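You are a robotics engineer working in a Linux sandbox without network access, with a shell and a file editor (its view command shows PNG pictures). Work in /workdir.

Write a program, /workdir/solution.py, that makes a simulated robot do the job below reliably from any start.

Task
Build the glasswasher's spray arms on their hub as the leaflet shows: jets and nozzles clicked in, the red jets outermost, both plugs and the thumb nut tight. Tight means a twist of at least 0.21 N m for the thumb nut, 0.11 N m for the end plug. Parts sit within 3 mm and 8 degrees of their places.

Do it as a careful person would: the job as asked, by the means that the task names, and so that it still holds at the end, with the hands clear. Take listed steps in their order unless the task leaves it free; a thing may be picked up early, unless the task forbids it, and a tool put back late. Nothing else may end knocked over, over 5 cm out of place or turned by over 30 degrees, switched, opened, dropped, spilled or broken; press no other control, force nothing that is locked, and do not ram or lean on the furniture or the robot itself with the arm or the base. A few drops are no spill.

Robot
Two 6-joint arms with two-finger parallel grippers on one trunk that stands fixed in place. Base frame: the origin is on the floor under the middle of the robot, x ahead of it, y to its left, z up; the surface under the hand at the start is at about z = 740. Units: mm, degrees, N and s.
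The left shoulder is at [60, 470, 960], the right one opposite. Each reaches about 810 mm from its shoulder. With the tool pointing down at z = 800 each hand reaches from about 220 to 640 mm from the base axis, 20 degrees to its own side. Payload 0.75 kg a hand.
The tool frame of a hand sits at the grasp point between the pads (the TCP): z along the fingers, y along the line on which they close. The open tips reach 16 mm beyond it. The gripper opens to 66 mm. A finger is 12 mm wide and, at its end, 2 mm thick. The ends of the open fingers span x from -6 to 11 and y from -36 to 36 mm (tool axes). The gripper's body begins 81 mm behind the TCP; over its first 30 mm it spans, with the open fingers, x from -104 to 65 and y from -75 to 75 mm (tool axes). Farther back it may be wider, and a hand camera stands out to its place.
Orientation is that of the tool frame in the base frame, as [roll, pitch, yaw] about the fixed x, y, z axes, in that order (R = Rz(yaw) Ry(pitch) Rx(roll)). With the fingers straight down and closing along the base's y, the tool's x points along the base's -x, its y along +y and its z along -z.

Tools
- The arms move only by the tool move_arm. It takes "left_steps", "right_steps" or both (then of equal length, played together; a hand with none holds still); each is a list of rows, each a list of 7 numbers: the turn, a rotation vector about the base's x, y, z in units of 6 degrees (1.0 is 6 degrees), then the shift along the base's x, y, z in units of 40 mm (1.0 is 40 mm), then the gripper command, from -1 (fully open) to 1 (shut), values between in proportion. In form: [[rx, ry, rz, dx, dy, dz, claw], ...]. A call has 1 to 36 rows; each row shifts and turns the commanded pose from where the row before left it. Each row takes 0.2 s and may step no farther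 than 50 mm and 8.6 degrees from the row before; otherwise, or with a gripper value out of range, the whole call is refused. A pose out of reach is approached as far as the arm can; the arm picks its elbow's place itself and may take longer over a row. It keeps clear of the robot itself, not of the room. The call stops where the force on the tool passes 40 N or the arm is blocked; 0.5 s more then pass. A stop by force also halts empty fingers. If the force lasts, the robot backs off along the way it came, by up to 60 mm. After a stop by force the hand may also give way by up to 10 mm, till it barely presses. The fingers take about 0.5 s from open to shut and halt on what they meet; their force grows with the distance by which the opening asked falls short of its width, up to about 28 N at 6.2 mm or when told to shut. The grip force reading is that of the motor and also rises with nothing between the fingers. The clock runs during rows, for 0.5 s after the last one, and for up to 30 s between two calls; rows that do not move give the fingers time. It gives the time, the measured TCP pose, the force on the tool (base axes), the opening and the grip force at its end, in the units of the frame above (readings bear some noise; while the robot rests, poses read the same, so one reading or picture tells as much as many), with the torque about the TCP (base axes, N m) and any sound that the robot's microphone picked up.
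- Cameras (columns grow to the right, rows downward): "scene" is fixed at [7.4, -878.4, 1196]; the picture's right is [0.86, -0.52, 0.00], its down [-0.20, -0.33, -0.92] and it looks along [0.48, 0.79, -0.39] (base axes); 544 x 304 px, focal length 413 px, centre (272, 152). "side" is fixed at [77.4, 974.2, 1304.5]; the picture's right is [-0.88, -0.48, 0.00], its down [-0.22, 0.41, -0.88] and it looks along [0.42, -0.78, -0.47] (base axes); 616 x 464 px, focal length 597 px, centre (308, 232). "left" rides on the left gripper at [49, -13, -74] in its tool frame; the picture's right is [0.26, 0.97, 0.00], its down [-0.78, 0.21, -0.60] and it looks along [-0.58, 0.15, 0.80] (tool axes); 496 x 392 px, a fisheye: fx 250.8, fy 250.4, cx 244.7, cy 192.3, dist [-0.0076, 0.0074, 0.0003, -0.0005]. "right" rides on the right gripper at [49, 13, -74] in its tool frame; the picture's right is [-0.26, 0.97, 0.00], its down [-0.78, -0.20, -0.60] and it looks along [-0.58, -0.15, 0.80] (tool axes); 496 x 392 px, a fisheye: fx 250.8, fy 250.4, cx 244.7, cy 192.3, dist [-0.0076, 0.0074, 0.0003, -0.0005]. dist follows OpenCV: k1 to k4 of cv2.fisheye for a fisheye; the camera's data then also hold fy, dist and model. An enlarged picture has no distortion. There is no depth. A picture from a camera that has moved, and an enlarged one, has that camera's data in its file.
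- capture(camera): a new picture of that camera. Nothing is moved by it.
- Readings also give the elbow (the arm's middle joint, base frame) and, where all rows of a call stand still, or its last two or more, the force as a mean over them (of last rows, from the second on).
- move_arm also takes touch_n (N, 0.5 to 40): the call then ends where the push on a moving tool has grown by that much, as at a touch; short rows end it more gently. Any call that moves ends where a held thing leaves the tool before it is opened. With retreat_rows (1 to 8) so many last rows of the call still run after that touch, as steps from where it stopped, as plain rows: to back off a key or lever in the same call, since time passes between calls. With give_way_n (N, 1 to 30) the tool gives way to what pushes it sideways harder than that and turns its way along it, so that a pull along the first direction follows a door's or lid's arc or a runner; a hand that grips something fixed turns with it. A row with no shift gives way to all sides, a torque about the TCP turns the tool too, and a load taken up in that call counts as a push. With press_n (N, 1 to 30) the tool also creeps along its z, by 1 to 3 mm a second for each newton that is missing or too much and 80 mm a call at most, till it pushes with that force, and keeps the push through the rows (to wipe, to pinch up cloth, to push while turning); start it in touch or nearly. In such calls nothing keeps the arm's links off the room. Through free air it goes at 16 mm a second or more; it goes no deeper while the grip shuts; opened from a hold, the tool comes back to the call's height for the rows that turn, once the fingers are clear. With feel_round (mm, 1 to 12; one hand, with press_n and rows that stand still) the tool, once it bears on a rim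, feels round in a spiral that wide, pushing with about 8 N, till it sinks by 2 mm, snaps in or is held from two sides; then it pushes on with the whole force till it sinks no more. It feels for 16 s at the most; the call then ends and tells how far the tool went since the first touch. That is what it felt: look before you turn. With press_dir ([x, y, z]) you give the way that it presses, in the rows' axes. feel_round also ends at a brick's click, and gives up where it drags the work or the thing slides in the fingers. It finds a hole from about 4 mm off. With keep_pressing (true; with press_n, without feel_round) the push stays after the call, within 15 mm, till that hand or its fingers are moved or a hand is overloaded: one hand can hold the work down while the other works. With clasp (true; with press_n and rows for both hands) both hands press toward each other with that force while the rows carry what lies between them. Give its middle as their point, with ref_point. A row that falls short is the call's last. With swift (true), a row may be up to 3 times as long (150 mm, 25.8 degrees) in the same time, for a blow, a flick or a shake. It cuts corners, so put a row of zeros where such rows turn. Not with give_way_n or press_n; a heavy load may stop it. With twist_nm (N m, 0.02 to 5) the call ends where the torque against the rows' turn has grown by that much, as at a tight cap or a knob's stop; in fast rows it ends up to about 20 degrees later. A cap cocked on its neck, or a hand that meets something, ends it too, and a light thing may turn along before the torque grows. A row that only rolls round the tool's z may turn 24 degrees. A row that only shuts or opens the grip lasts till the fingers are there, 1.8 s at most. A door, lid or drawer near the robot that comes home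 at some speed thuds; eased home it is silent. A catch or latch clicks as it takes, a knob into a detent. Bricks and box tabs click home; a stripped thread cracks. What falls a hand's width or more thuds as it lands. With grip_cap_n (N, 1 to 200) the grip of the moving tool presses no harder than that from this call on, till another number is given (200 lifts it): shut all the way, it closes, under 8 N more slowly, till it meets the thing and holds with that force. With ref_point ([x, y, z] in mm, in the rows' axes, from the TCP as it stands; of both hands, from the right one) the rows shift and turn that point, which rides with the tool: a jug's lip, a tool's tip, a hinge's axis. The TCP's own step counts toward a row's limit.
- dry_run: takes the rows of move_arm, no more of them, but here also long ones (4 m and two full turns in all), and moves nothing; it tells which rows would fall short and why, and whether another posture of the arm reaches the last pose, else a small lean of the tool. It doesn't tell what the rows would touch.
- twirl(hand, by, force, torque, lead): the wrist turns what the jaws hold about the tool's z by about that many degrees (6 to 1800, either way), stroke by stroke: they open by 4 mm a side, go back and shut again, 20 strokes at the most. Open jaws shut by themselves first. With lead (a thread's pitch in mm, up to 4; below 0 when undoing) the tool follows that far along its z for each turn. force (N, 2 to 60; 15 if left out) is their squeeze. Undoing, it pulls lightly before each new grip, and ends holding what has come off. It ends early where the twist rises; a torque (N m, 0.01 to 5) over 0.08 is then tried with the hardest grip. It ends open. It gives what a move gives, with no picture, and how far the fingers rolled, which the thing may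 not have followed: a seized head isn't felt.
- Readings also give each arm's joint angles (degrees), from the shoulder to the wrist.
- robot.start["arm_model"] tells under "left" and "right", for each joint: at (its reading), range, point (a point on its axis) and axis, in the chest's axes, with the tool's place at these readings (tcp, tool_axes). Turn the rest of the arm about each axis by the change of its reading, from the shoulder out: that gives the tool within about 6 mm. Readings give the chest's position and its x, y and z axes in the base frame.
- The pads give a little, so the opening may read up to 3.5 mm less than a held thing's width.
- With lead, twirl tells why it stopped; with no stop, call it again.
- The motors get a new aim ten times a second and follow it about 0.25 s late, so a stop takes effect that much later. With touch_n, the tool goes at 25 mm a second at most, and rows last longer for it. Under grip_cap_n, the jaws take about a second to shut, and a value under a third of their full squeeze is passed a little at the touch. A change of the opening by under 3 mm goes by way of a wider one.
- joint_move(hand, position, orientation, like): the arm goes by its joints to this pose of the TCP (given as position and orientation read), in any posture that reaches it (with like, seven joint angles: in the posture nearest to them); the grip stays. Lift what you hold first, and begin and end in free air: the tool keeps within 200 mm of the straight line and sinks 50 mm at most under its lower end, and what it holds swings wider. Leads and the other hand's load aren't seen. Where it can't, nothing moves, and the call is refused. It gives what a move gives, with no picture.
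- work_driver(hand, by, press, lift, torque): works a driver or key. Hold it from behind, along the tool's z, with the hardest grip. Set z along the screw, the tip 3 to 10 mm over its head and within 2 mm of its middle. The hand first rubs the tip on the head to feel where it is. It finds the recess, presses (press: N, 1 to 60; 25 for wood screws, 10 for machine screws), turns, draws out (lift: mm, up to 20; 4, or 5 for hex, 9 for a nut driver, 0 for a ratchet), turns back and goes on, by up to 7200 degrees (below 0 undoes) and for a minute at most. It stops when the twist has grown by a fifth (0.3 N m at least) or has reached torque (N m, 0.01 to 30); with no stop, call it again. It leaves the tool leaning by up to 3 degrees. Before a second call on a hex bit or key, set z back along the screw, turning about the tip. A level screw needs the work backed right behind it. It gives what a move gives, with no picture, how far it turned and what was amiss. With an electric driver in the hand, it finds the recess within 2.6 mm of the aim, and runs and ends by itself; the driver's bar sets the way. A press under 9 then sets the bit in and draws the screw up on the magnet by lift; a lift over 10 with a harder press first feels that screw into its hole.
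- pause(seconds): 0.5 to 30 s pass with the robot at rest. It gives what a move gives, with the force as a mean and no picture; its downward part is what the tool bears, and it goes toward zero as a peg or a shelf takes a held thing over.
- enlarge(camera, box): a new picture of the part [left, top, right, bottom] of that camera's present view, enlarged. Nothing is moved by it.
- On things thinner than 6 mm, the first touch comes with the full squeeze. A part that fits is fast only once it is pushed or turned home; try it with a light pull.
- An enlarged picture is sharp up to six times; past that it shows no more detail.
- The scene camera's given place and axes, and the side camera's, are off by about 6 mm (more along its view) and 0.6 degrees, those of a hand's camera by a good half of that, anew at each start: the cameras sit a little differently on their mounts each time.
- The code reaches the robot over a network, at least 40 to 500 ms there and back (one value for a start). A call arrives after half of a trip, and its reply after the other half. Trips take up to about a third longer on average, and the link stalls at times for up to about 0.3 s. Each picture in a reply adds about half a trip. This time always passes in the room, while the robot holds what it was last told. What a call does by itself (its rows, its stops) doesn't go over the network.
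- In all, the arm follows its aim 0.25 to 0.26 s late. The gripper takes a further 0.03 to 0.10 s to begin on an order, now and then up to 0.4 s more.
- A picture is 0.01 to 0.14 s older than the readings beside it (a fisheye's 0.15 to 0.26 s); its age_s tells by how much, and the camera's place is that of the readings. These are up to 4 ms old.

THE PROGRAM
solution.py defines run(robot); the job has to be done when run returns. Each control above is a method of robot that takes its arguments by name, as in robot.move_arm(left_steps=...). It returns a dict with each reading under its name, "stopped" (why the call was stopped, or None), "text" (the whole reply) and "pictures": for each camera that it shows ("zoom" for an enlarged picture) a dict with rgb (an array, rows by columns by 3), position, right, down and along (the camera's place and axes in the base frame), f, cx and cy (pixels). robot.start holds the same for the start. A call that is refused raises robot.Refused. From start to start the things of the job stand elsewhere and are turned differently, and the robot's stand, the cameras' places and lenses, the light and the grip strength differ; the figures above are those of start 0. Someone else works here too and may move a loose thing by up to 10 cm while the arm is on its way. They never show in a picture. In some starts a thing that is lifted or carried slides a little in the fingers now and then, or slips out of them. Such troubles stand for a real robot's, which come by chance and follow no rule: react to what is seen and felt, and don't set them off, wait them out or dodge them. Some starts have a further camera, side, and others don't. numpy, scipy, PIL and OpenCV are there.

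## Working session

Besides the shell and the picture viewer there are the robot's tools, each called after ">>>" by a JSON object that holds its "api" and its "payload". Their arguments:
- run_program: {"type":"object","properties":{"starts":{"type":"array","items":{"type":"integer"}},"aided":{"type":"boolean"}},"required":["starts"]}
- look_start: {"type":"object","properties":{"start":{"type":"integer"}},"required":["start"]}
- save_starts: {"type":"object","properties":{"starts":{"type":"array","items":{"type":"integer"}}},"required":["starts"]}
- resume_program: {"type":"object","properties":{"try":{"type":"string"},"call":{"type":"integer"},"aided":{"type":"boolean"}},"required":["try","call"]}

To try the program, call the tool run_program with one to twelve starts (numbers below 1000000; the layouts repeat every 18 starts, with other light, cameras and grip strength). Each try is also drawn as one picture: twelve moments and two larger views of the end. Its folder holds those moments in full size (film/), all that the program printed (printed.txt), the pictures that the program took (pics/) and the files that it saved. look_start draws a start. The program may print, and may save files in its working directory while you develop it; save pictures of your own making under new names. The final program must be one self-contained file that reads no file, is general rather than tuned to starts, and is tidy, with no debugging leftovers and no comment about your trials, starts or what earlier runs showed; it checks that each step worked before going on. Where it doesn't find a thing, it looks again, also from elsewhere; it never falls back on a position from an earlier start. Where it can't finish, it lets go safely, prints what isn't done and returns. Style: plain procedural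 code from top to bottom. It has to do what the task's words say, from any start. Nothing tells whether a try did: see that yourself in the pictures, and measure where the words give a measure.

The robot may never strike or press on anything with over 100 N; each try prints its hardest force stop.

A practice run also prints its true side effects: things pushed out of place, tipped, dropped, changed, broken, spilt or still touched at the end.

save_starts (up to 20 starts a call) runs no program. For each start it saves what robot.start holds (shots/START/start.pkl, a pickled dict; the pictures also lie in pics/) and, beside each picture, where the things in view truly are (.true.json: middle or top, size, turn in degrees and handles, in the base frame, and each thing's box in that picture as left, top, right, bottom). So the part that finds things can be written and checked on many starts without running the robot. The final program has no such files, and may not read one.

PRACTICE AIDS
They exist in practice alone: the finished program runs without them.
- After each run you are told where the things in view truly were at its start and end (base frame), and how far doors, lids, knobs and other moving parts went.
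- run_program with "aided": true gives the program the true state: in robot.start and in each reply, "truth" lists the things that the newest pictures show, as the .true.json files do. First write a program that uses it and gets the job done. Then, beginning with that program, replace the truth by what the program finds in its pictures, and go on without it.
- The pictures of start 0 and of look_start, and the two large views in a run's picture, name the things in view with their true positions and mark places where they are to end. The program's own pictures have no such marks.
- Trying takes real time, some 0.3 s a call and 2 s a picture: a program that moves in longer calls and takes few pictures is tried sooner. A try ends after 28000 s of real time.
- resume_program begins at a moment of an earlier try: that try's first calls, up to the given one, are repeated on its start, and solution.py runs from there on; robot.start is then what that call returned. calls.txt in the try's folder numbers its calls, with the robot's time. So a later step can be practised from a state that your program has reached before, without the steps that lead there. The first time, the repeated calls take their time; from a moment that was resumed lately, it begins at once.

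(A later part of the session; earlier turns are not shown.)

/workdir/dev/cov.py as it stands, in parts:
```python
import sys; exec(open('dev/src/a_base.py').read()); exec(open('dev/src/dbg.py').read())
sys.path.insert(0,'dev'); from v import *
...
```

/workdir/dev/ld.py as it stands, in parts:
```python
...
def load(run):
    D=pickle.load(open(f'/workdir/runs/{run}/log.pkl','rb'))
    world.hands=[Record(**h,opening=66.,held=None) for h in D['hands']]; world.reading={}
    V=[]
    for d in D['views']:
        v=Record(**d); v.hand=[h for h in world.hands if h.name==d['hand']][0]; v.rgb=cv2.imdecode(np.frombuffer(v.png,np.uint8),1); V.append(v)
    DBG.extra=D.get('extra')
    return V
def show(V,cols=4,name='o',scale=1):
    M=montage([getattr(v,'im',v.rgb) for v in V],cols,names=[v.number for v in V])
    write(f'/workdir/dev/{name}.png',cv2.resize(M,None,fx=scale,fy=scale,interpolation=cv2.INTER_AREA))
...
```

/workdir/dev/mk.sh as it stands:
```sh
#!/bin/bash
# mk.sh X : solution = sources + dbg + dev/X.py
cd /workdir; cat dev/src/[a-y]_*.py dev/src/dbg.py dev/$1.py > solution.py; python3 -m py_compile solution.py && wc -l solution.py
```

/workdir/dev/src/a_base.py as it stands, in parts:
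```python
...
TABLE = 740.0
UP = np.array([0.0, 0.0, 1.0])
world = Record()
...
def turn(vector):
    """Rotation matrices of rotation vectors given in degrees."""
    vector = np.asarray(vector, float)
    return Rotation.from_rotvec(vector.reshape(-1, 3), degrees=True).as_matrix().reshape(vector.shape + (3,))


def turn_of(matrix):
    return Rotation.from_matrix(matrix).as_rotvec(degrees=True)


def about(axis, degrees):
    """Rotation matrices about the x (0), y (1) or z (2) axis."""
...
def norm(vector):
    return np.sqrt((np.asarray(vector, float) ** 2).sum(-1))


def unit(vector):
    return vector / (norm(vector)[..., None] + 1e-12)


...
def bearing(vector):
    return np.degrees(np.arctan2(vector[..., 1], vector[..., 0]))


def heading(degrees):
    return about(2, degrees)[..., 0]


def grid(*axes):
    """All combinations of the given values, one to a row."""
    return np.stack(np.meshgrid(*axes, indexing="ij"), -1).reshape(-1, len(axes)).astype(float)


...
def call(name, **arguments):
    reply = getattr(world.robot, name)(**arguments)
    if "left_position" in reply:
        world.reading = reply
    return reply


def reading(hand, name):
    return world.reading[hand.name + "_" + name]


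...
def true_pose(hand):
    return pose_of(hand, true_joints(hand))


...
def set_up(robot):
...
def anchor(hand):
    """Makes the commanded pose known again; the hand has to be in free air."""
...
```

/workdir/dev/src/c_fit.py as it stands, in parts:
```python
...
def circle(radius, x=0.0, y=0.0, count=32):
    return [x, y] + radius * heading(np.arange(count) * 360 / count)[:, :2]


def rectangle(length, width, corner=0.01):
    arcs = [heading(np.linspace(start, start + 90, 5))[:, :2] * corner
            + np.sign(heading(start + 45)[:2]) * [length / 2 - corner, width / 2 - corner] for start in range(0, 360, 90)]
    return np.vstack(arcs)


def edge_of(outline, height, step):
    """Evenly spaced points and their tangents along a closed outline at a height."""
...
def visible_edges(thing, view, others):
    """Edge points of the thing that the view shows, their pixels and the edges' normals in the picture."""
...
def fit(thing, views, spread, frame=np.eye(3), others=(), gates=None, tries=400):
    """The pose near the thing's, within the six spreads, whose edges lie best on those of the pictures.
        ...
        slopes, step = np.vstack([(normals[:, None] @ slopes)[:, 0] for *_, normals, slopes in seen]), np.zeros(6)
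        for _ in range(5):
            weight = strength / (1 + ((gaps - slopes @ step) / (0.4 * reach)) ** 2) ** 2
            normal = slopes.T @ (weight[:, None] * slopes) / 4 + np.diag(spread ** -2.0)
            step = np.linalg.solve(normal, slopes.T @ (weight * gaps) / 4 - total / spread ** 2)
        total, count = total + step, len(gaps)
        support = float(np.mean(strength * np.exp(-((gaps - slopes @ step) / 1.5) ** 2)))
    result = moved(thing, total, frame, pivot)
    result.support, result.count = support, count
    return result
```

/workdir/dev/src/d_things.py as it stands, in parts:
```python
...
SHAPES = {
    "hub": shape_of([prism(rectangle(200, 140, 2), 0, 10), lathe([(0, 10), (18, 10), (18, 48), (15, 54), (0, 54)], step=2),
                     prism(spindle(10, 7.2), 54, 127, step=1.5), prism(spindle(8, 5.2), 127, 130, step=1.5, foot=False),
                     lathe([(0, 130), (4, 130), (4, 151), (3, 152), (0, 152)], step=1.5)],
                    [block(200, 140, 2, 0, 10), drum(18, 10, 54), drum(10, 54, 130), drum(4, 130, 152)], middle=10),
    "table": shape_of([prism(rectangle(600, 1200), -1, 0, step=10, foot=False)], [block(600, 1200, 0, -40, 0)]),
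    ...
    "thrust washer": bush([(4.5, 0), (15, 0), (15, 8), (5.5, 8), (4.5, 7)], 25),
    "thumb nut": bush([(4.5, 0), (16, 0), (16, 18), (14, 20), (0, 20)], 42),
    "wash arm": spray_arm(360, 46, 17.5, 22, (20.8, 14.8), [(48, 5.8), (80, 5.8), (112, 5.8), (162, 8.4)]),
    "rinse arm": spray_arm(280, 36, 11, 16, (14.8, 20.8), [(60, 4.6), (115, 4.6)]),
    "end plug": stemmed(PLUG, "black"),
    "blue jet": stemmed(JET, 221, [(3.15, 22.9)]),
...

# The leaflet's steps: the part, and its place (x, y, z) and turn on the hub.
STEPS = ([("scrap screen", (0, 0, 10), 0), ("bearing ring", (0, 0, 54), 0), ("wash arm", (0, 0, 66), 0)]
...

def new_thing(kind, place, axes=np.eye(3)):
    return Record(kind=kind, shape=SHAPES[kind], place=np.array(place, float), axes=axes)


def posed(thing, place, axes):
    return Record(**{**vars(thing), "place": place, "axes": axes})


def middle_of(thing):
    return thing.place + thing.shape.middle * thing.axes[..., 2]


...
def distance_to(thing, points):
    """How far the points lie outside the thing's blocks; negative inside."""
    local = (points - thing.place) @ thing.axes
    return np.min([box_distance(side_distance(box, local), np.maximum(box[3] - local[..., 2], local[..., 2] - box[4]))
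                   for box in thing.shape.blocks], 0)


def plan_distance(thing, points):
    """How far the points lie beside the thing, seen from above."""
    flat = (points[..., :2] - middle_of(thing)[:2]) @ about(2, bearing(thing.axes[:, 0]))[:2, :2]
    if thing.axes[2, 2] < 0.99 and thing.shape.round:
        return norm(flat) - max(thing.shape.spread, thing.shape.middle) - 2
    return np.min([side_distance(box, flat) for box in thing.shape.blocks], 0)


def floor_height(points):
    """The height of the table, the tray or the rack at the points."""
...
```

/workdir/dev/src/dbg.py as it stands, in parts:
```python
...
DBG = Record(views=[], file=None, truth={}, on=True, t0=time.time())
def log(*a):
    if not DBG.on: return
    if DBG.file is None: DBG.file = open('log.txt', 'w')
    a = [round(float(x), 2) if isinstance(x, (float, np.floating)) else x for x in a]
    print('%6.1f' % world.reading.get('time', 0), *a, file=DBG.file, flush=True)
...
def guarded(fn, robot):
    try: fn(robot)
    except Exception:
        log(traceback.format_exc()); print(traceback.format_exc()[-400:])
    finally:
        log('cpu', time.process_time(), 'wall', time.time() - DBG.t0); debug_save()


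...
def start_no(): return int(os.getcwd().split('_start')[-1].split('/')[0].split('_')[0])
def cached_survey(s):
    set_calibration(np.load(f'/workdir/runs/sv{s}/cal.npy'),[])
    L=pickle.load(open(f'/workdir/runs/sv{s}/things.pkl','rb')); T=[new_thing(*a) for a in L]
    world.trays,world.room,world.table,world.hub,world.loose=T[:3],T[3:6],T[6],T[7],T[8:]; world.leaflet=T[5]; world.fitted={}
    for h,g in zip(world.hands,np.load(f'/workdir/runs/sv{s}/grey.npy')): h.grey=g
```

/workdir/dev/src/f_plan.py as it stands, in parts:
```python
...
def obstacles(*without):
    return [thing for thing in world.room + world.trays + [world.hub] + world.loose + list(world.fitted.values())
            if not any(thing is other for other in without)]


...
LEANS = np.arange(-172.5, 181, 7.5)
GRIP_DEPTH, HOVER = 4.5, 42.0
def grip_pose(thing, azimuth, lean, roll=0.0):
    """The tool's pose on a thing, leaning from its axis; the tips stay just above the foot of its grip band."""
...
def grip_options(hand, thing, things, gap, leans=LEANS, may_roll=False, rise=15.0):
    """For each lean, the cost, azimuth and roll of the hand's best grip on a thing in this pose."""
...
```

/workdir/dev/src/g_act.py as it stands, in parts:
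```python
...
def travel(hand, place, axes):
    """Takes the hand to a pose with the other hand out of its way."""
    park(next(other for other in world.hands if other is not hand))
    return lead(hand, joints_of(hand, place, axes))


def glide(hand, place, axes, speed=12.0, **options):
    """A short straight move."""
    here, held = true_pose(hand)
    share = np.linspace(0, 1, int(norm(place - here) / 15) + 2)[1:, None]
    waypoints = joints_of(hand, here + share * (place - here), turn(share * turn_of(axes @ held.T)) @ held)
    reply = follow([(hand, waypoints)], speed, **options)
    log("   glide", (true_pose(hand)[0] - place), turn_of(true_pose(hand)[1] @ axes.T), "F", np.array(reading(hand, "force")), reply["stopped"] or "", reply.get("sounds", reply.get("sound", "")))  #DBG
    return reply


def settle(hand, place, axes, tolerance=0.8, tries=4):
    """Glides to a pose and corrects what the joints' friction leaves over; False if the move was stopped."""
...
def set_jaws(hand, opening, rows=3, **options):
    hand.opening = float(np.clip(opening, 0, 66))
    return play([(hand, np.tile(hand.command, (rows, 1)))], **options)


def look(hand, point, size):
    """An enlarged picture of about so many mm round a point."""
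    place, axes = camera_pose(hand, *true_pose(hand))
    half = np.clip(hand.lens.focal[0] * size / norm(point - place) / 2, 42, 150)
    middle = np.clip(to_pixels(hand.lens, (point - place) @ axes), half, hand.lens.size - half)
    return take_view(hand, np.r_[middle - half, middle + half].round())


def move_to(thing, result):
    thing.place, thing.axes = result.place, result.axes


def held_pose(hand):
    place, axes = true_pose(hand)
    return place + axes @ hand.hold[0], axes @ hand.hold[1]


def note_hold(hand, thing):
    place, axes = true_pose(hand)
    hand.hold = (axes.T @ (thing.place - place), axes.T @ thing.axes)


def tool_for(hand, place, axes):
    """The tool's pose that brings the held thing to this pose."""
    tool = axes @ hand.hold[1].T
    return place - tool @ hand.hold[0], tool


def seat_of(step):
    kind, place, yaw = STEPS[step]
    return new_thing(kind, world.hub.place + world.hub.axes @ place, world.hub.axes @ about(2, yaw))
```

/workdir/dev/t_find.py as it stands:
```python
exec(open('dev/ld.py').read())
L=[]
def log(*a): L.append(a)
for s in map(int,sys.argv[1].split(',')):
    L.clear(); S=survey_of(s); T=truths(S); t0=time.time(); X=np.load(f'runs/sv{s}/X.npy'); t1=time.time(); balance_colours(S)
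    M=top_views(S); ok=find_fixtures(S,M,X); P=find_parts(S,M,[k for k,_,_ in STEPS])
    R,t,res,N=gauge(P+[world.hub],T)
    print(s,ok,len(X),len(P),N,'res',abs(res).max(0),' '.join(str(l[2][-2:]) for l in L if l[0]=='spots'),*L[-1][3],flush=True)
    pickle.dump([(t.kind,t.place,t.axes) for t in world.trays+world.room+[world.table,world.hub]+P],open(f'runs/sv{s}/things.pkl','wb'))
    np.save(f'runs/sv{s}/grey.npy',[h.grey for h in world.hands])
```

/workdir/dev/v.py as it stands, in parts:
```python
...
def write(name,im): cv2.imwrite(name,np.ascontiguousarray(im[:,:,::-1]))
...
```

```bash
cd /workdir; cat runs/016_start6/log.txt | cut -c1-260; for s in 12 14 17; do grep -E "^ *[0-9.]+ (t |hub|left|right|unl|turned|  )" runs/016_start$s/log.txt | cut -c1-200; done
cat > dev/s.py <<'EOF'
# s.py RUN i,j,k [cols] [scale]: show logged views
exec(open('/workdir/dev/ld.py').read())
V=load(sys.argv[1]); I=range(len(V)) if sys.argv[2]=='all' else eval('['+sys.argv[2]+']')
W=[V[i] for i in I]
for v in W:
    if getattr(v,'drawn',None):
        im=v.rgb.copy()
        for k,u in enumerate(v.drawn[-2:]):
            for a in u: cv2.circle(im,tuple(np.round(a*16).astype(int)),14,[(255,0,255),(0,255,0)][k],-1,cv2.LINE_AA,4)
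        v.im=im
show(W,int(sys.argv[3]) if len(sys.argv)>3 else 4,scale=float(sys.argv[4]) if len(sys.argv)>4 else .7)
EOF
python3 dev/s.py 016_start14 all
```

```text
   1.6 left -45.0 [  2.4 108.    0. ]
  11.4 hub [560.9 149.  743.3] 156.58 0.62 [ 1.  -1.5  0.6]
  13.8    glide [-0.3  0.4  0.3] [-0.1  0.1 -0.2] F [-3.2  2.3  2.3]  
  15.4 time: 15.4
left_position: [559.9, 161.3, 768.2]
left_orientation: [-179.7, -43.9, -70.5]
left_force: [-7.1, 3.3, 1.9]
left_mean force: [-5.57, 2.83, 2.13]
left_moment: [0.07, -0.24, 0.27]
left_opening: 35.7
left_gripper_force: 32.7
left_joint angles: [21.5, 48.6, 0.0, 83.6, 66.7, 34.5, 78.1]
left_elbow: [305.9, 373.1, 1114.0]
right_position: [343.2, -555.1, 980.4]
right_orientation: [176.9, -9.3, 166.8]
right_force: [2.8, -0.1, -0.2]
right_mean force: [2.36, -0.58, -0.37]
right_moment: [-0.05, -0.05, -0.02]
right_opening: 66.0
right_gripper_force: 0.1
right_joint angles: [-18.3, -3.5, 0.0, 110.1, 2.3, 82.9, -5.3]
right_elbow: [98.8, -482.9, 1263.0]
left joints allow a turn about the tool's z of: [250.0, -90.0]
chest position: [-0.1, -0.1, 960.0]
chest axes: [[1.0, 0.0, 0.0001], [0.0, 1.0, 0.0], [-0.0001, 0.0, 1.0]]
  15.4 ['stopped', 'text', 'time', 'left_position', 'left_orientation', 'left_force', 'left_mean force', 'left_moment', 'left_opening', 'left_gripper_force', 'left_joint angles', 'left_elbow', 'right_position', 'right_orientation', 'right_force', 'right_mean f
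  17.6 t 0.33 boss [-23.7  10.8   0.4] cmd [-47.    0.3   0. ] turn [-0.5 -0.5 -5.7] F [17.7 -5.9 -0.1] [0.09, 0.39, 0.35] 35.4 None
  19.3 t 0.61 boss [-53.5  17.3   0.6] cmd [-86.1   0.6   0. ] turn [ -0.8  -1.  -12. ] F [18.1 -1.3 -0.3] [-0.13, -0.21, 0.81] 35.7 None
  21.0 t 0.89 boss [-89.2  21.2   0.7] cmd [-125.2    0.9    0. ] turn [ -0.6  -0.8 -20. ] F [16.   0.3  0.8] [0.0, -0.09, 0.66] 35.7 None
  22.6 t 1.17 boss [-120.8   23.     0.7] cmd [-164.4    1.1    0. ] turn [  0.1  -1.2 -27.6] F [20.7  1.2 -1.8] [0.3, 0.13, 0.51] 35.7 None
  24.1 unloaded [-126.3   22.7    0.8] [-6.5, 2.8, 2.2]
  27.4    glide [-2.3  0.9 -0.6] [ 0.2  0.4 -0.3] F [ 1.6 -1.2 -2.2]  
  27.4 hub [432.3 165.9 743. ] 150.69 0.66 [-2.3 -5.8 -0.3]
  27.4 hub [432.3 165.8 743. ] 150.66 0.64 [ 0.  -0.1 -0. ]
  27.4 turned -5.93
  27.4 cpu 1.09 wall 40.75
   1.8 left -45.0 [  2.3 192.    0. ]
  12.9 hub [499.7 143.4 740.9] 89.69 0.63 [-0.3 -1.6 -0.2]
  15.4    glide [ 0.7 -0.5  1.1] [-0.7 -0.2  0.3] F [-2.9  2.3  1.9]  
  19.1 t 0.36 boss [-21.3  11.7   0.8] cmd [-35.6  16.6   0. ] turn [ 0.  -0.8 -1.6] F [14.4 -8.2  0.4] [0.32, -0.14, -0.22] 35.5 None
  20.6 t 0.64 boss [-49.5  25.    1.2] cmd [-64.1  29.9   0. ] turn [-0.1 -0.8 -1.2] F [14.6 -9.5  0. ] [0.04, 0.11, -0.09] 35.5 None
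  22.1 t 0.93 boss [-77.   37.8   1.9] cmd [-92.6  43.2   0. ] turn [-0.1 -0.8 -1.1] F [13.3 -9.   0.6] [0.13, -0.08, -0.26] 35.3 None
  23.6 t 1.21 boss [-104.8   50.5    3.1] cmd [-121.1   56.5    0. ] turn [-0.2 -0.8 -1. ] F [13.7 -8.1 -7.1] [0.07, 0.12, -0.2] 35.3 None
  25.2 unloaded [-106.1   50.5    3.1] [-3.0, 1.4, -2.4]
  28.6    glide [ 1.2 -0.2  1.5] [-0.6 -0.  -0. ] F [ 0.8 -2.3 -2.3]  
  28.6 hub [401.  195.8 741. ] 87.51 0.6 [7.4 1.9 0.1]
  28.6 hub [401.1 195.8 740.9] 87.47 0.61 [ 0.  -0.  -0.1]
  28.6 turned -2.23
   2.3 left -45.0 [  2.8 168.    0. ]
  13.7 hub [536.   18.1 740.4] 3.61 0.61 [ 0.3 -0.8 -0.2]
  16.4    glide [-0.   0.   1.4] [-0.2 -0.2 -0. ] F [-2.9  4.1  1.7]  
  20.5 t 0.29 boss [ 4.4  1.  -0.9] cmd [-27.4 -36.6   0. ] turn [ 1.6 -0.6 12.5] F [-6.1 18.8  7.4] [-0.16, 0.08, -0.36] 35.9 None
  22.3 t 0.57 boss [ 7.8  1.6 -1.6] cmd [-54.9 -73.2   0. ] turn [ 2.5 -1.1 21.1] F [-8.2 28.   8.9] [-0.04, 0.01, -0.16] 35.5 None
  24.2 t 0.86 boss [-26.5  -2.8  -0.4] cmd [ -82.3 -109.8    0. ] turn [ 0.8 -1.8 29.4] F [15.3  3.3 -4. ] [-0.31, -0.16, -0.02] 35.1 None
  26.3 t 1.14 boss [-69.5  -4.1   0.9] cmd [-109.8 -146.4    0. ] turn [ 0.9 -2.8 36.5] F [16.3 -1.1 -1.5] [-0.34, -0.43, -0.28] 35.5 None
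  28.0 unloaded [-74.5  -5.8   0.8] [1.0, -9.9, -1.1]
  32.1    glide [ 7.8 13.8  0.5] [ 0.2  0.3 -3.2] F [ 0.8 -1.4 -3.1]  
  32.1 hub [452.3  15.  738.6] 11.87 0.49 [-9.3  2.7 -1.8]
  32.1 hub [452.5  14.9 738.6] 11.72 0.52 [ 0.2 -0.1 -0. ]
  32.1 turned 8.12
   2.0 right -45.0 [  2.4 168.    0. ]
  13.9 hub [ 558.5 -185.1  743.3] 108.97 0.59 [-1.1  0.   1.2]
  17.0    glide [0.4 1.8 1. ] [ 0.3 -0.  -0.2] F [-2.8 -3.1  2.4]  
  18.1    glide [ 0.4  0.8 -0.4] [ 0.3 -0.2  0. ] F [ 1.4  2.6 -0.1]  
  22.4 t 0.29 boss [-20.9  -5.    0.7] cmd [-37.8  10.3   0. ] turn [-0.4 -0.6 -7.8] F [15.5  6.3  0.1] [-0.28, 0.33, 0.33] 35.5 None
  24.2 t 0.59 boss [-52.2  -6.9   1. ] cmd [-75.6  20.7   0. ] turn [ -0.7  -0.6 -17.1] F [13.  -1.7 -0.1] [0.02, 0.18, 0.34] 35.9 None
  26.3 t 0.88 boss [-110.    27.7    1.3] cmd [-113.4   31.     0. ] turn [ -0.4  -0.2 -21. ] F [1.3 1.5 0.8] [0.01, 0.01, -0.1] 0.0 stopped in row 5 (right hand): the held thing left the tool; the co
  28.3 unloaded [-108.8   28.2    4.8] [-0.4, 0.6, -1.9]
  32.4    glide [ 4.5  1.7 11. ] [ 0.7 -0.5  0.1] F [ 0.2 -0.2 -1.8]  
  32.4 hub [ 437.9 -158.2  741.3] 104.12 0.14 [-11.8  -1.4  -2. ]
  32.4 hub [ 438.9 -158.7  740.1] 104.6 0.15 [ 1.  -0.5 -1.1]
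  32.4 turned -4.37
```

View /workdir/dev/o.png

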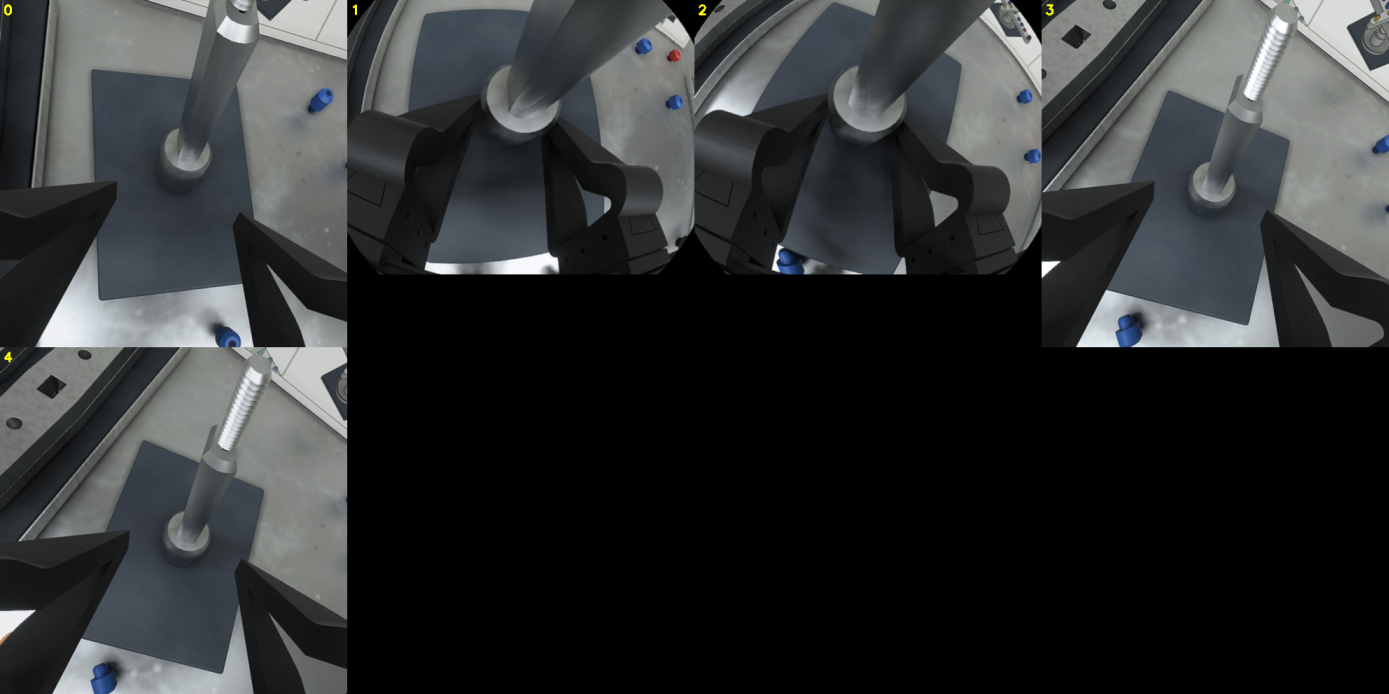

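```bash
cd /workdir
cat > dev/t_x.py <<'EOF'
exec(open('dev/ld.py').read())
for s in range(18):
    load(f'sv{s}'); cached_survey(s); H=world.hub; th=bearing(H.axes[:,0]); o=f'{s}: hub {H.place[:2].round()} {th:.0f} '
    P=grid(np.arange(300,600,5),np.arange(-450,450,5),[740]); 
    for dth in (0,-15,15,-30,30):
        R=about(2,th+dth); out=edge_of(rectangle(200,140),0,20)[:,:3]@R.T; Q=P[:,None]+out
        ok=(np.min([plan_distance(t,Q).min(1) for t in world.trays],0)>12)&(plan_distance(world.table,Q).max(1)<-3)&(P[:,0]-abs(R[0,0])*162-18>215)
        d=lambda X:np.min([norm((X-h.shoulder)[:,:2]) for h in world.hands],0)
        m=np.max([d(P+162*R[:,0]),d(P-162*R[:,0]),d(P)+8],0)+1e3*~ok; i=m.argmin(); o+=f'| {dth}: {m[i]:.0f}'+(f' at {P[i,:2]}' if dth==0 else '')
    print(o)
EOF
python3 dev/t_x.py
```

```text
0: hub [501. 116.] 77 | 0: 482 at [350.  95.]| -15: 491| 15: 483| -30: 498| 30: 512
1: hub [546.  -1.] 89 | 0: 512 at [385. -85.]| -15: 521| 15: 521| -30: 539| 30: 539
2: hub [ 558. -206.] 8 | 0: 543 at [ 395. -270.]| -15: 527| 15: 552| -30: 499| 30: 559
3: hub [451.  24.] 96 | 0: 487 at [335.  80.]| -15: 479| 15: 517| -30: 484| 30: 539
4: hub [501.  57.] 88 | 0: 480 at [335.  90.]| -15: 483| 15: 502| -30: 486| 30: 532
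5: hub [438. 168.] 92 | 0: 461 at [335. 265.]| -15: 453| 15: 507| -30: 431| 30: 536
6: hub [560. 150.] 157 | 0: 610 at [425. 205.]| -15: 622| 15: 583| -30: 581| 30: 565
7: hub [571.  48.] 107 | 0: 516 at [360.  65.]| -15: 487| 15: 545| -30: 485| 30: 552
8: hub [503. 171.] 85 | 0: 486 at [350.  90.]| -15: 491| 15: 504| -30: 472| 30: 532
9: hub [579.  85.] 178 | 0: 565 at [395. 205.]| -15: 582| 15: 551| -30: 576| 30: 514
10: hub [572. 139.] 130 | 0: 536 at [375. 260.]| -15: 520| 15: 542| -30: 484| 30: 541
11: hub [569.  53.] 56 | 0: 437 at [375. 230.]| -15: 467| 15: 460| -30: 494| 30: 471
12: hub [500. 145.] 89 | 0: 481 at [340. 240.]| -15: 468| 15: 512| -30: 450| 30: 552
13: hub [553. 145.] 54 | 0: 500 at [420. 175.]| -15: 527| 15: 511| -30: 555| 30: 507
14: hub [536.  19.] 4 | 0: 581 at [ 395. -180.]| -15: 563| 15: 607| -30: 526| 30: 585
15: hub [451. -50.] 18 | 0: 580 at [390. 100.]| -15: 582| 15: 543| -30: 563| 30: 516
16: hub [ 475. -293.] 62 | 0: 486 at [ 375. -325.]| -15: 509| 15: 446| -30: 512| 30: 397
17: hub [ 560. -185.] 109 | 0: 458 at [ 355. -235.]| -15: 468| 15: 432| -30: 499| 30: 455
```

```bash
cd /workdir; python3 - <<'EOF'
s=open('dev/src/c_fit.py').read()
s=s.replace('''    result.support, result.count = support, count
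''','''    result.support, result.count = support, count
    debug_fit(result, views, others)  #DBG
''')
open('dev/src/c_fit.py','w').write(s)
s=open('dev/src/a_base.py').read()
s=s.replace('''        world.reading = reply
    return reply''','''        world.reading = reply
    debug_call(name, arguments, reply)  #DBG
    return reply''')
open('dev/src/a_base.py','w').write(s)
s=open('dev/src/g_act.py').read()
s=s.replace(''', reply["stopped"] or "", reply.get("sounds", reply.get("sound", "")))''',''')''')
i=s.index('def seat_of')
s=s[:i]
open('dev/src/g_act.py','w').write(s)
s=open('dev/src/d_things.py').read()
i=s.index('# The leaflet'); j=s.index('def new_thing')
s=s[:i]+'''# The leaflet's steps: the part, the step whose part carries it (None: the hub), and its place and turn on that.
WASH_ARM, RINSE_ARM = 2, 12
STEPS = ([("scrap screen", None, (0, 0, 10), 0), ("bearing ring", None, (0, 0, 54), 0), ("wash arm", None, (0, 0, 66), 0)]
         + [("end plug", WASH_ARM, (x, 0, 11.7), 0) for x in (-162, 162)]
         + [("red jet", WASH_ARM, (x, 0, 13.5), 0) for x in (-112, 112)]
         + [("blue jet", WASH_ARM, (x, 0, 13.5), 0) for x in (-48, 48, -80, 80)]
         + [("spacer sleeve", None, (0, 0, 88), 0), ("rinse arm", None, (0, 0, 114), 90)]
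         + [("nozzle", RINSE_ARM, (x, 0, 8.5), 0) for x in (-60, 60, -115, 115)]
         + [("thrust washer", RINSE_ARM, (0, 0, 16), 0), ("thumb nut", RINSE_ARM, (0, 0, 24), 0)])


'''+s[j:]
s=s.replace('''def middle_of(thing):''','''def carrier_of(step, hub=None):
    """What the step's part goes on: as it was seen if it is fitted, else where it is going to be."""
    under = STEPS[step][1]
    return (hub or world.hub) if under is None else world.fitted.get(under) or seat_of(under, hub)


def seat_of(step, hub=None):
    (kind, _, place, yaw), carrier = STEPS[step], carrier_of(step, hub)
    return new_thing(kind, carrier.place + carrier.axes @ place, carrier.axes @ about(2, yaw))


def middle_of(thing):''')
open('dev/src/d_things.py','w').write(s)
EOF
sed -i 's/\[k for k,_,_ in STEPS\]/[k[0] for k in STEPS]/' dev/t_find.py
cat >> dev/src/dbg.py <<'EOF'
DBG.calls=0
def debug_fit(f,views,others):
    for v in views:
        if getattr(v,'number',None) is not None and v.number<len(DBG.views): DBG.views[v.number].setdefault('drawn',[]).append(visible_edges(f,v,list(others))[1].astype(np.float32))
def debug_call(name,args,reply):
    DBG.calls+=1
    if reply.get('truth'): DBG.truth=reply['truth']
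    odd={k:v for k,v in reply.items() if not k.startswith(('left','right','chest')) and k not in('stopped','text','time','pictures','truth')}
    if reply['stopped'] or odd: log('      ',name,reply['stopped'] or '',odd or '')
def checkpoint(tag):
    log('CHECKPOINT',tag,'call',DBG.calls)
    d={k:v for k,v in vars(world).items() if k not in('robot',)}; d['reading']={k:v for k,v in world.reading.items() if k!='pictures'}
    pickle.dump((d,DBG.calls),open(f'cp_{tag}.pkl','wb'))
def restore(robot):
    "dev/resume.txt names a checkpoint"
    if robot.start['time']<.01: return False
    d,DBG.calls=pickle.load(open('/workdir/runs/'+open('/workdir/dev/resume.txt').read().strip(),'rb')); vars(world).update(d); world.robot=robot
    for t in world.loose+list(world.fitted.values())+[world.hub]: t.shape=SHAPES[t.kind]
    return True
EOF
cat > dev/src/h_moves.py <<'EOF'
# ---------------------------------------------------------------- planning a part's way

def free_spots(part, avoid):
    """Poses on the table or the mat, clear of everything, in which the part could wait."""
    others = [thing for thing in [world.hub] + world.loose if thing is not part]
    places = grid(np.arange(280, 660, 10), np.arange(-700, 701, 10), [TABLE])
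    places[:, 2] = floor_height(places)
    room = np.min([plan_distance(thing, places) for thing in others + avoid]
                  + [np.abs(plan_distance(tray, places)) - 5 for tray in world.trays]
                  + [-plan_distance(world.table, places) - 10, distance_to(world.leaflet, places)], 0)
    room[places[:, 2] > TABLE + 10] = 0
    return places, room


def waiting_poses(part, avoid, hand_over):
    """A few good poses to put the part down in: upright, and lying if it has to be turned over."""
    places, room = free_spots(part, avoid)
    reaches = [norm((places - hand.shoulder)[:, :2]) for hand in world.hands]
    reach = np.max(reaches, 0) if hand_over else np.min(reaches, 0)
    cost = np.maximum(reach - 560, 0) / 40 + norm(places - part.place) / (1500 if hand_over else 300)
    poses = []
    for yaw in [0] if part.shape.round else range(0, 180, 15):
        spare = room - part.shape.spread
        if not part.shape.round:
            line = np.linspace(-1, 1, 25)[:, None] * (part.shape.spread - 10) * heading(yaw)
            cells = cKDTree(places[:, :2]).query((places[:, None] + line)[..., :2], distance_upper_bound=8)[1]
            spare = np.r_[room, 0][cells].min(1) - part.shape.width / 2
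        total = np.where(spare > 5, cost + 5 * np.exp(-spare / 10), np.inf)
        for _ in range(3 if part.shape.round else 1):
            if np.isfinite(total.min()):
                poses.append((total.min(), posed(part, places[total.argmin()], about(2, yaw))))
                total[norm(places - places[total.argmin()]) < 70] = np.inf
    poses = sorted(poses, key=lambda pose: pose[0])[:6]
    if part.axes[2, 2] < -0.3:
        sides = [about(2, yaw) @ about(1, 90) for yaw in range(0, 360, 45)]
        poses += [(toll, posed(part, pose.place + part.shape.spread * UP - part.shape.middle * axes[:, 2], axes))
                  for toll, pose in poses[:3] for axes in sides]
    return poses


def plan_way(part, seat, avoid):
    """The first leg of the cheapest way to the seat, or just out of the way if there is no seat.

    A leg keeps one grip; between two legs the part waits on the table.
    """
    things = obstacles(part)

    def grips(pose, gap, may_roll):
        return np.array([grip_options(hand, pose, things, gap, may_roll=may_roll) for hand in world.hands])

    def leg(first, second, goal, more):
        costs = first[..., 0] + second[..., 0]
        hand, lean = np.unravel_index(costs.argmin(), costs.shape)
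        return Record(cost=costs.min() + more, hand=world.hands[hand], lean=LEANS[lean], goal=goal,
                      take=first[hand, lean, 1:], give=second[hand, lean, 1])

    start = grips(part, 4, True)
    end = grips(seat, 3, False) if seat else None
    legs = [leg(start, end, seat, 0)] if seat else []
    if not legs or legs[0].cost > 5:
        poses = waiting_poses(part, avoid, True) + waiting_poses(part, avoid, False)
        stops = [(toll, pose, grips(pose, 4, False)) for toll, pose in poses]
        onward = np.array([leg(there, end, seat, 3).cost if seat else 0 for _, _, there in stops])
        if seat:
            between = np.array([[leg(a, b, None, 3 + toll).cost for toll, _, b in stops] for _, _, a in stops])
            onward = np.minimum(onward, (between + onward).min(-1, initial=np.inf))
        legs += [leg(start, there, pose, rest + toll / 2) for (toll, pose, there), rest in zip(stops, onward)]
    return min(legs, key=lambda option: option.cost, default=Record(cost=np.inf))


EOF
cat > dev/x3.py <<'EOF'
def measure(hand,part):
    v=look(hand,middle_of(part),min(5*part.shape.spread,300))
    f=fit(part,[v],[3,3,2,4,4,0] if part.shape.round else [3,3,2,1,.5,1],others=[])
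    log('measure',part.kind,'v',v.number,f.place,f.place-part.place,f.axes[:,2]*57,f.support); move_to(part,f)
def pick(part,leg):
    hand=leg.hand; hand.opening=min(66,part.shape.width+30)
    p,R=grip_pose(part,leg.take[0],leg.lean,leg.take[1]); travel(hand,p-HOVER*R[:,2],R); measure(hand,part)
    p,R=grip_pose(part,leg.take[0],leg.lean,leg.take[1]); hand.opening=part.shape.width+9
    settle(hand,p,R,1.2); set_jaws(hand,0,3); log('grip',reading(hand,'opening'),reading(hand,'gripper_force'))
    p0,R0=grip_pose(part,leg.take[0],leg.lean); hand.hold=(R0.T@(part.place-p0)-(R.T@(true_pose(hand)[0]-p))*[1,0,1],R0.T@part.axes); hand.held=part
    glide(hand,p+20*UP,R,20)
def see_held(hand,v=None):
    part=hand.held; part.place,part.axes=held_pose(hand); v=v or look(hand,middle_of(part),min(4*part.shape.spread,200))
    R=true_pose(hand)[1]; f=fit(part,[v],[2,.4,2,1,5,1],R); log('held',part.kind,'v',v.number,R.T@(f.place-part.place),R.T@turn_of(f.axes@part.axes.T),f.support); move_to(part,f); note_hold(hand,part)
def aligned(hand,goal):
    "goal axes nearest to the held thing's"
    A=held_pose(hand)[1]
    if goal.shape.round: return turn(np.degrees(np.arccos(min(1,A[:,2]@goal.axes[:,2])))*unit(np.cross(A[:,2],goal.axes[:,2])))@A
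    return goal.axes@about(2,0 if goal.axes[:,0]@A[:,0]>0 else 180)
def leave(hand,rise=0):
    part=hand.held; part.place,part.axes=held_pose(hand); set_jaws(hand,part.shape.width+8,3); hand.held=None
    p,R=true_pose(hand); glide(hand,p-HOVER*R[:,2]+rise*UP,R,20,rest=1); measure(hand,part)
def put_down(leg):
    hand,goal=leg.hand,leg.goal; p,R=grip_pose(goal,leg.give,leg.lean); travel(hand,p+25*UP,R); see_held(hand)
    p,R=tool_for(hand,goal.place,aligned(hand,goal)); glide(hand,p+6*UP,R); glide(hand,p-2*UP,R,5); leave(hand)
def fit_on(leg,step):
    hand,seat=leg.hand,leg.goal; part=hand.held; car=carrier_of(step)
    depth=part.shape.stem or 152-(seat.place[2]-world.hub.place[2])
    p,R=grip_pose(seat,leg.give,leg.lean); travel(hand,p+(depth+15)*UP,R); see_held(hand)
    oth=[part]+[t for t in world.fitted.values() if t is not car]
    vs=[look(hand,seat.place+depth*UP,130)]+([look(hand,car.place+10*UP,330)] if car is world.hub else [])
    f=fit(car,vs,[2,2,2,.3,.3,1] if car is world.hub else [2,2,2,.7,.7,1],others=oth); log('carrier',car.kind,'v',vs[0].number,f.place,f.place-car.place,turn_of(f.axes@car.axes.T),f.support); move_to(car,f)
    seat=seat_of(step); p,R=tool_for(hand,seat.place,aligned(hand,seat)); up=seat.axes[:,2]
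    settle(hand,p+(depth+3)*up,R,.7)
    if depth>28: settle(hand,p+(depth-18)*up,R,.9)
    checkpoint(f'in{step}')
    world.cur=(p,R,up,depth); insert(hand,step)
def rel(hand,step):
    seat=seat_of(step); return seat.axes.T@(held_pose(hand)[0]-seat.place)
def insert(hand,step):
    p,R,up,depth=world.cur; part=hand.held
    glide(hand,p,R,8 if depth<28 else 14); log('  at',rel(hand,step))
    if part.shape.stem or part.kind=='thumb nut':
        for n in (3,8) if part.kind in('end plug','thumb nut') else (4,8,12,18):
            r=set_jaws(hand,0,8,press_n=n,press_dir=(-up).tolist()); log('  press',n,rel(hand,step),reading(hand,'force')); hand.command=hand.command
            if 'click' in r['text']: break
        see_held(hand); log('  at',rel(hand,step))
    leave(hand); seat=seat_of(step); log('RESULT',step,part.kind,seat.axes.T@(part.place-seat.place)); world.loose=[t for t in world.loose if t is not part]; world.fitted[step]=part
    anchor(hand)
def do_step(step):
    for _ in range(4):
        seat=seat_of(step); t0=time.process_time()
        leg,part=min(((plan_way(p,seat,[seat_of(2),seat_of(12)]),p) for p in world.loose if p.kind==seat.kind),key=lambda a:a[0].cost)
        log('STEP',step,part.kind,part.place,leg.hand.name,'lean',leg.lean,'cost',leg.cost,leg.take,leg.give,leg.goal.place,leg.goal is seat,'cpu',time.process_time()-t0)
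        if not np.isfinite(leg.cost): return
        pick(part,leg)
        if leg.goal is seat: return fit_on(leg,step)
        put_down(leg)
def main(robot):
    set_up(robot); s=start_no(); cached_survey(s)
    for hand in world.hands: anchor(hand)
    for step in (0,1,2,5,7,3): do_step(step); checkpoint(step)
def run(robot): guarded(main,robot)
EOF
dev/mk.sh x3
cat > dev/t_x.py <<'EOF'
exec(open('dev/ld.py').read())
for s in (0,5,16,12):
    load(f'sv{s}'); cached_survey(s)
    for step in (0,1,2,5,7,3):
        seat=seat_of(step); t0=time.time()
        leg,part=min(((plan_way(p,seat,[seat_of(2),seat_of(12)]),p) for p in world.loose if p.kind==seat.kind),key=lambda a:a[0].cost)
        log(s,step,part.kind,part.place,leg.hand.name,'lean',leg.lean,'cost',leg.cost,leg.take,leg.give,leg.goal.place,leg.goal is seat,'cpu',time.time()-t0)
        world.loose=[t for t in world.loose if t is not part]; world.fitted[step]=seat
EOF
python3 dev/t_x.py
```

```text
1329 solution.py
0 0 scrap screen [ 550.2 -275.8  741.9] left lean -172.5 cost inf [0. 0.] 0.0 [500.7 115.8 748.7] True cpu 0.11
0 1 bearing ring [691.2 561.8 739. ] left lean 22.5 cost 1.99 [12.  0.] 240.0 [500.7 115.8 792.7] True cpu 0.03
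0 2 wash arm [507.  306.9 746.2] left lean 7.5 cost 0.44 [180.   0.] 180.0 [500.7 115.8 804.7] True cpu 0.02
0 5 red jet [ 480. -470.  740.] right lean 22.5 cost 1.15 [60.  0.] 336.0 [476.    6.6 818.2] True cpu 0.06
0 7 blue jet [322.   6. 740.] left lean 15.0 cost 0.7 [300.   0.] 264.0 [490.1  69.  818.2] True cpu 0.16
0 3 end plug [ 414. -116.  740.] right lean 15.0 cost 0.27 [48.  0.] 324.0 [465.  -42.2 816.4] True cpu 0.06
5 0 scrap screen [ 556.5 -218.9  743.1] left lean -172.5 cost inf [0. 0.] 0.0 [438.1 167.7 748.6] True cpu 0.12
5 1 bearing ring [621.  567.3 747.4] left lean 22.5 cost 1.51 [24.  0.] 264.0 [438.1 167.7 792.6] True cpu 0.03
5 2 wash arm [653.1 159.6 739.1] left lean 30.0 cost 6.33 [180.  18.] 180.0 [438.1 167.7 804.6] True cpu 1.08
5 5 red jet [316.  62. 740.] left lean 7.5 cost 0.63 [300.   0.] 216.0 [441.2  55.7 818.1] True cpu 0.07
5 7 blue jet [584. 108. 740.] left lean 22.5 cost 1.34 [324.   0.] 264.0 [439.4 119.7 818.1] True cpu 0.1
5 3 end plug [350.   0. 740.] left lean 15.0 cost 0.29 [300.   0.] 216.0 [442.5   5.7 816.3] True cpu 0.08
16 0 scrap screen [ 563.5 -613.5  743.9] right lean 0.0 cost nan [348.   0.] 0.0 [ 475.4 -292.7  750.3] True cpu 0.03
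16 1 bearing ring [435.4  -4.4 747.4] right lean 0.0 cost nan [0. 0.] 0.0 [ 475.4 -292.7  794.3] True cpu 0.03
16 2 wash arm [517.3 -99.2 739.2] right lean 0.0 cost nan [0. 6.] 0.0 [ 475.4 -292.7  806.3] True cpu 0.01
16 5 red jet [ 434. -450.  740.] right lean 0.0 cost nan [324.   0.] 0.0 [ 422.7 -391.6  819.8] True cpu 0.06
16 7 blue jet [ 646. -486.  740.] right lean 0.0 cost nan [192.   0.] 0.0 [ 452.8 -335.1  819.8] True cpu 0.12
16 3 end plug [ 288. -428.  740.] right lean 0.0 cost nan [12.  0.] 0.0 [ 399.2 -435.7  818. ] True cpu 0.06
12 0 scrap screen [ 556.  -225.5  742.4] left lean -172.5 cost inf [0. 0.] 0.0 [500.  145.  751.1] True cpu 0.12
12 1 bearing ring [680.  541.8 748. ] left lean 22.5 cost 1.62 [0. 0.] 240.0 [500.  145.  795.1] True cpu 0.03
12 2 wash arm [505.  393.9 747.5] left lean 7.5 cost 0.35 [180.   0.] 180.0 [500.  145.  807.1] True cpu 0.01
12 5 red jet [336.  18. 740.] left lean 15.0 cost 0.81 [300.   0.] 228.0 [499.   33.  820.6] True cpu 0.08
12 7 blue jet [290.  46. 740.] left lean 7.5 cost 0.7 [300.   0.] 204.0 [499.6  97.  820.6] True cpu 0.28
12 3 end plug [ 576. -350.  740.] right lean 22.5 cost 0.54 [348.   0.] 312.0 [498.6 -17.  818.8] True cpu 0.05/workdir/dev/src/f_plan.py:112: RuntimeWarning: invalid value encountered in arccos
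  tilt = np.degrees(np.arccos(-axes[good, 2, 2]))
```

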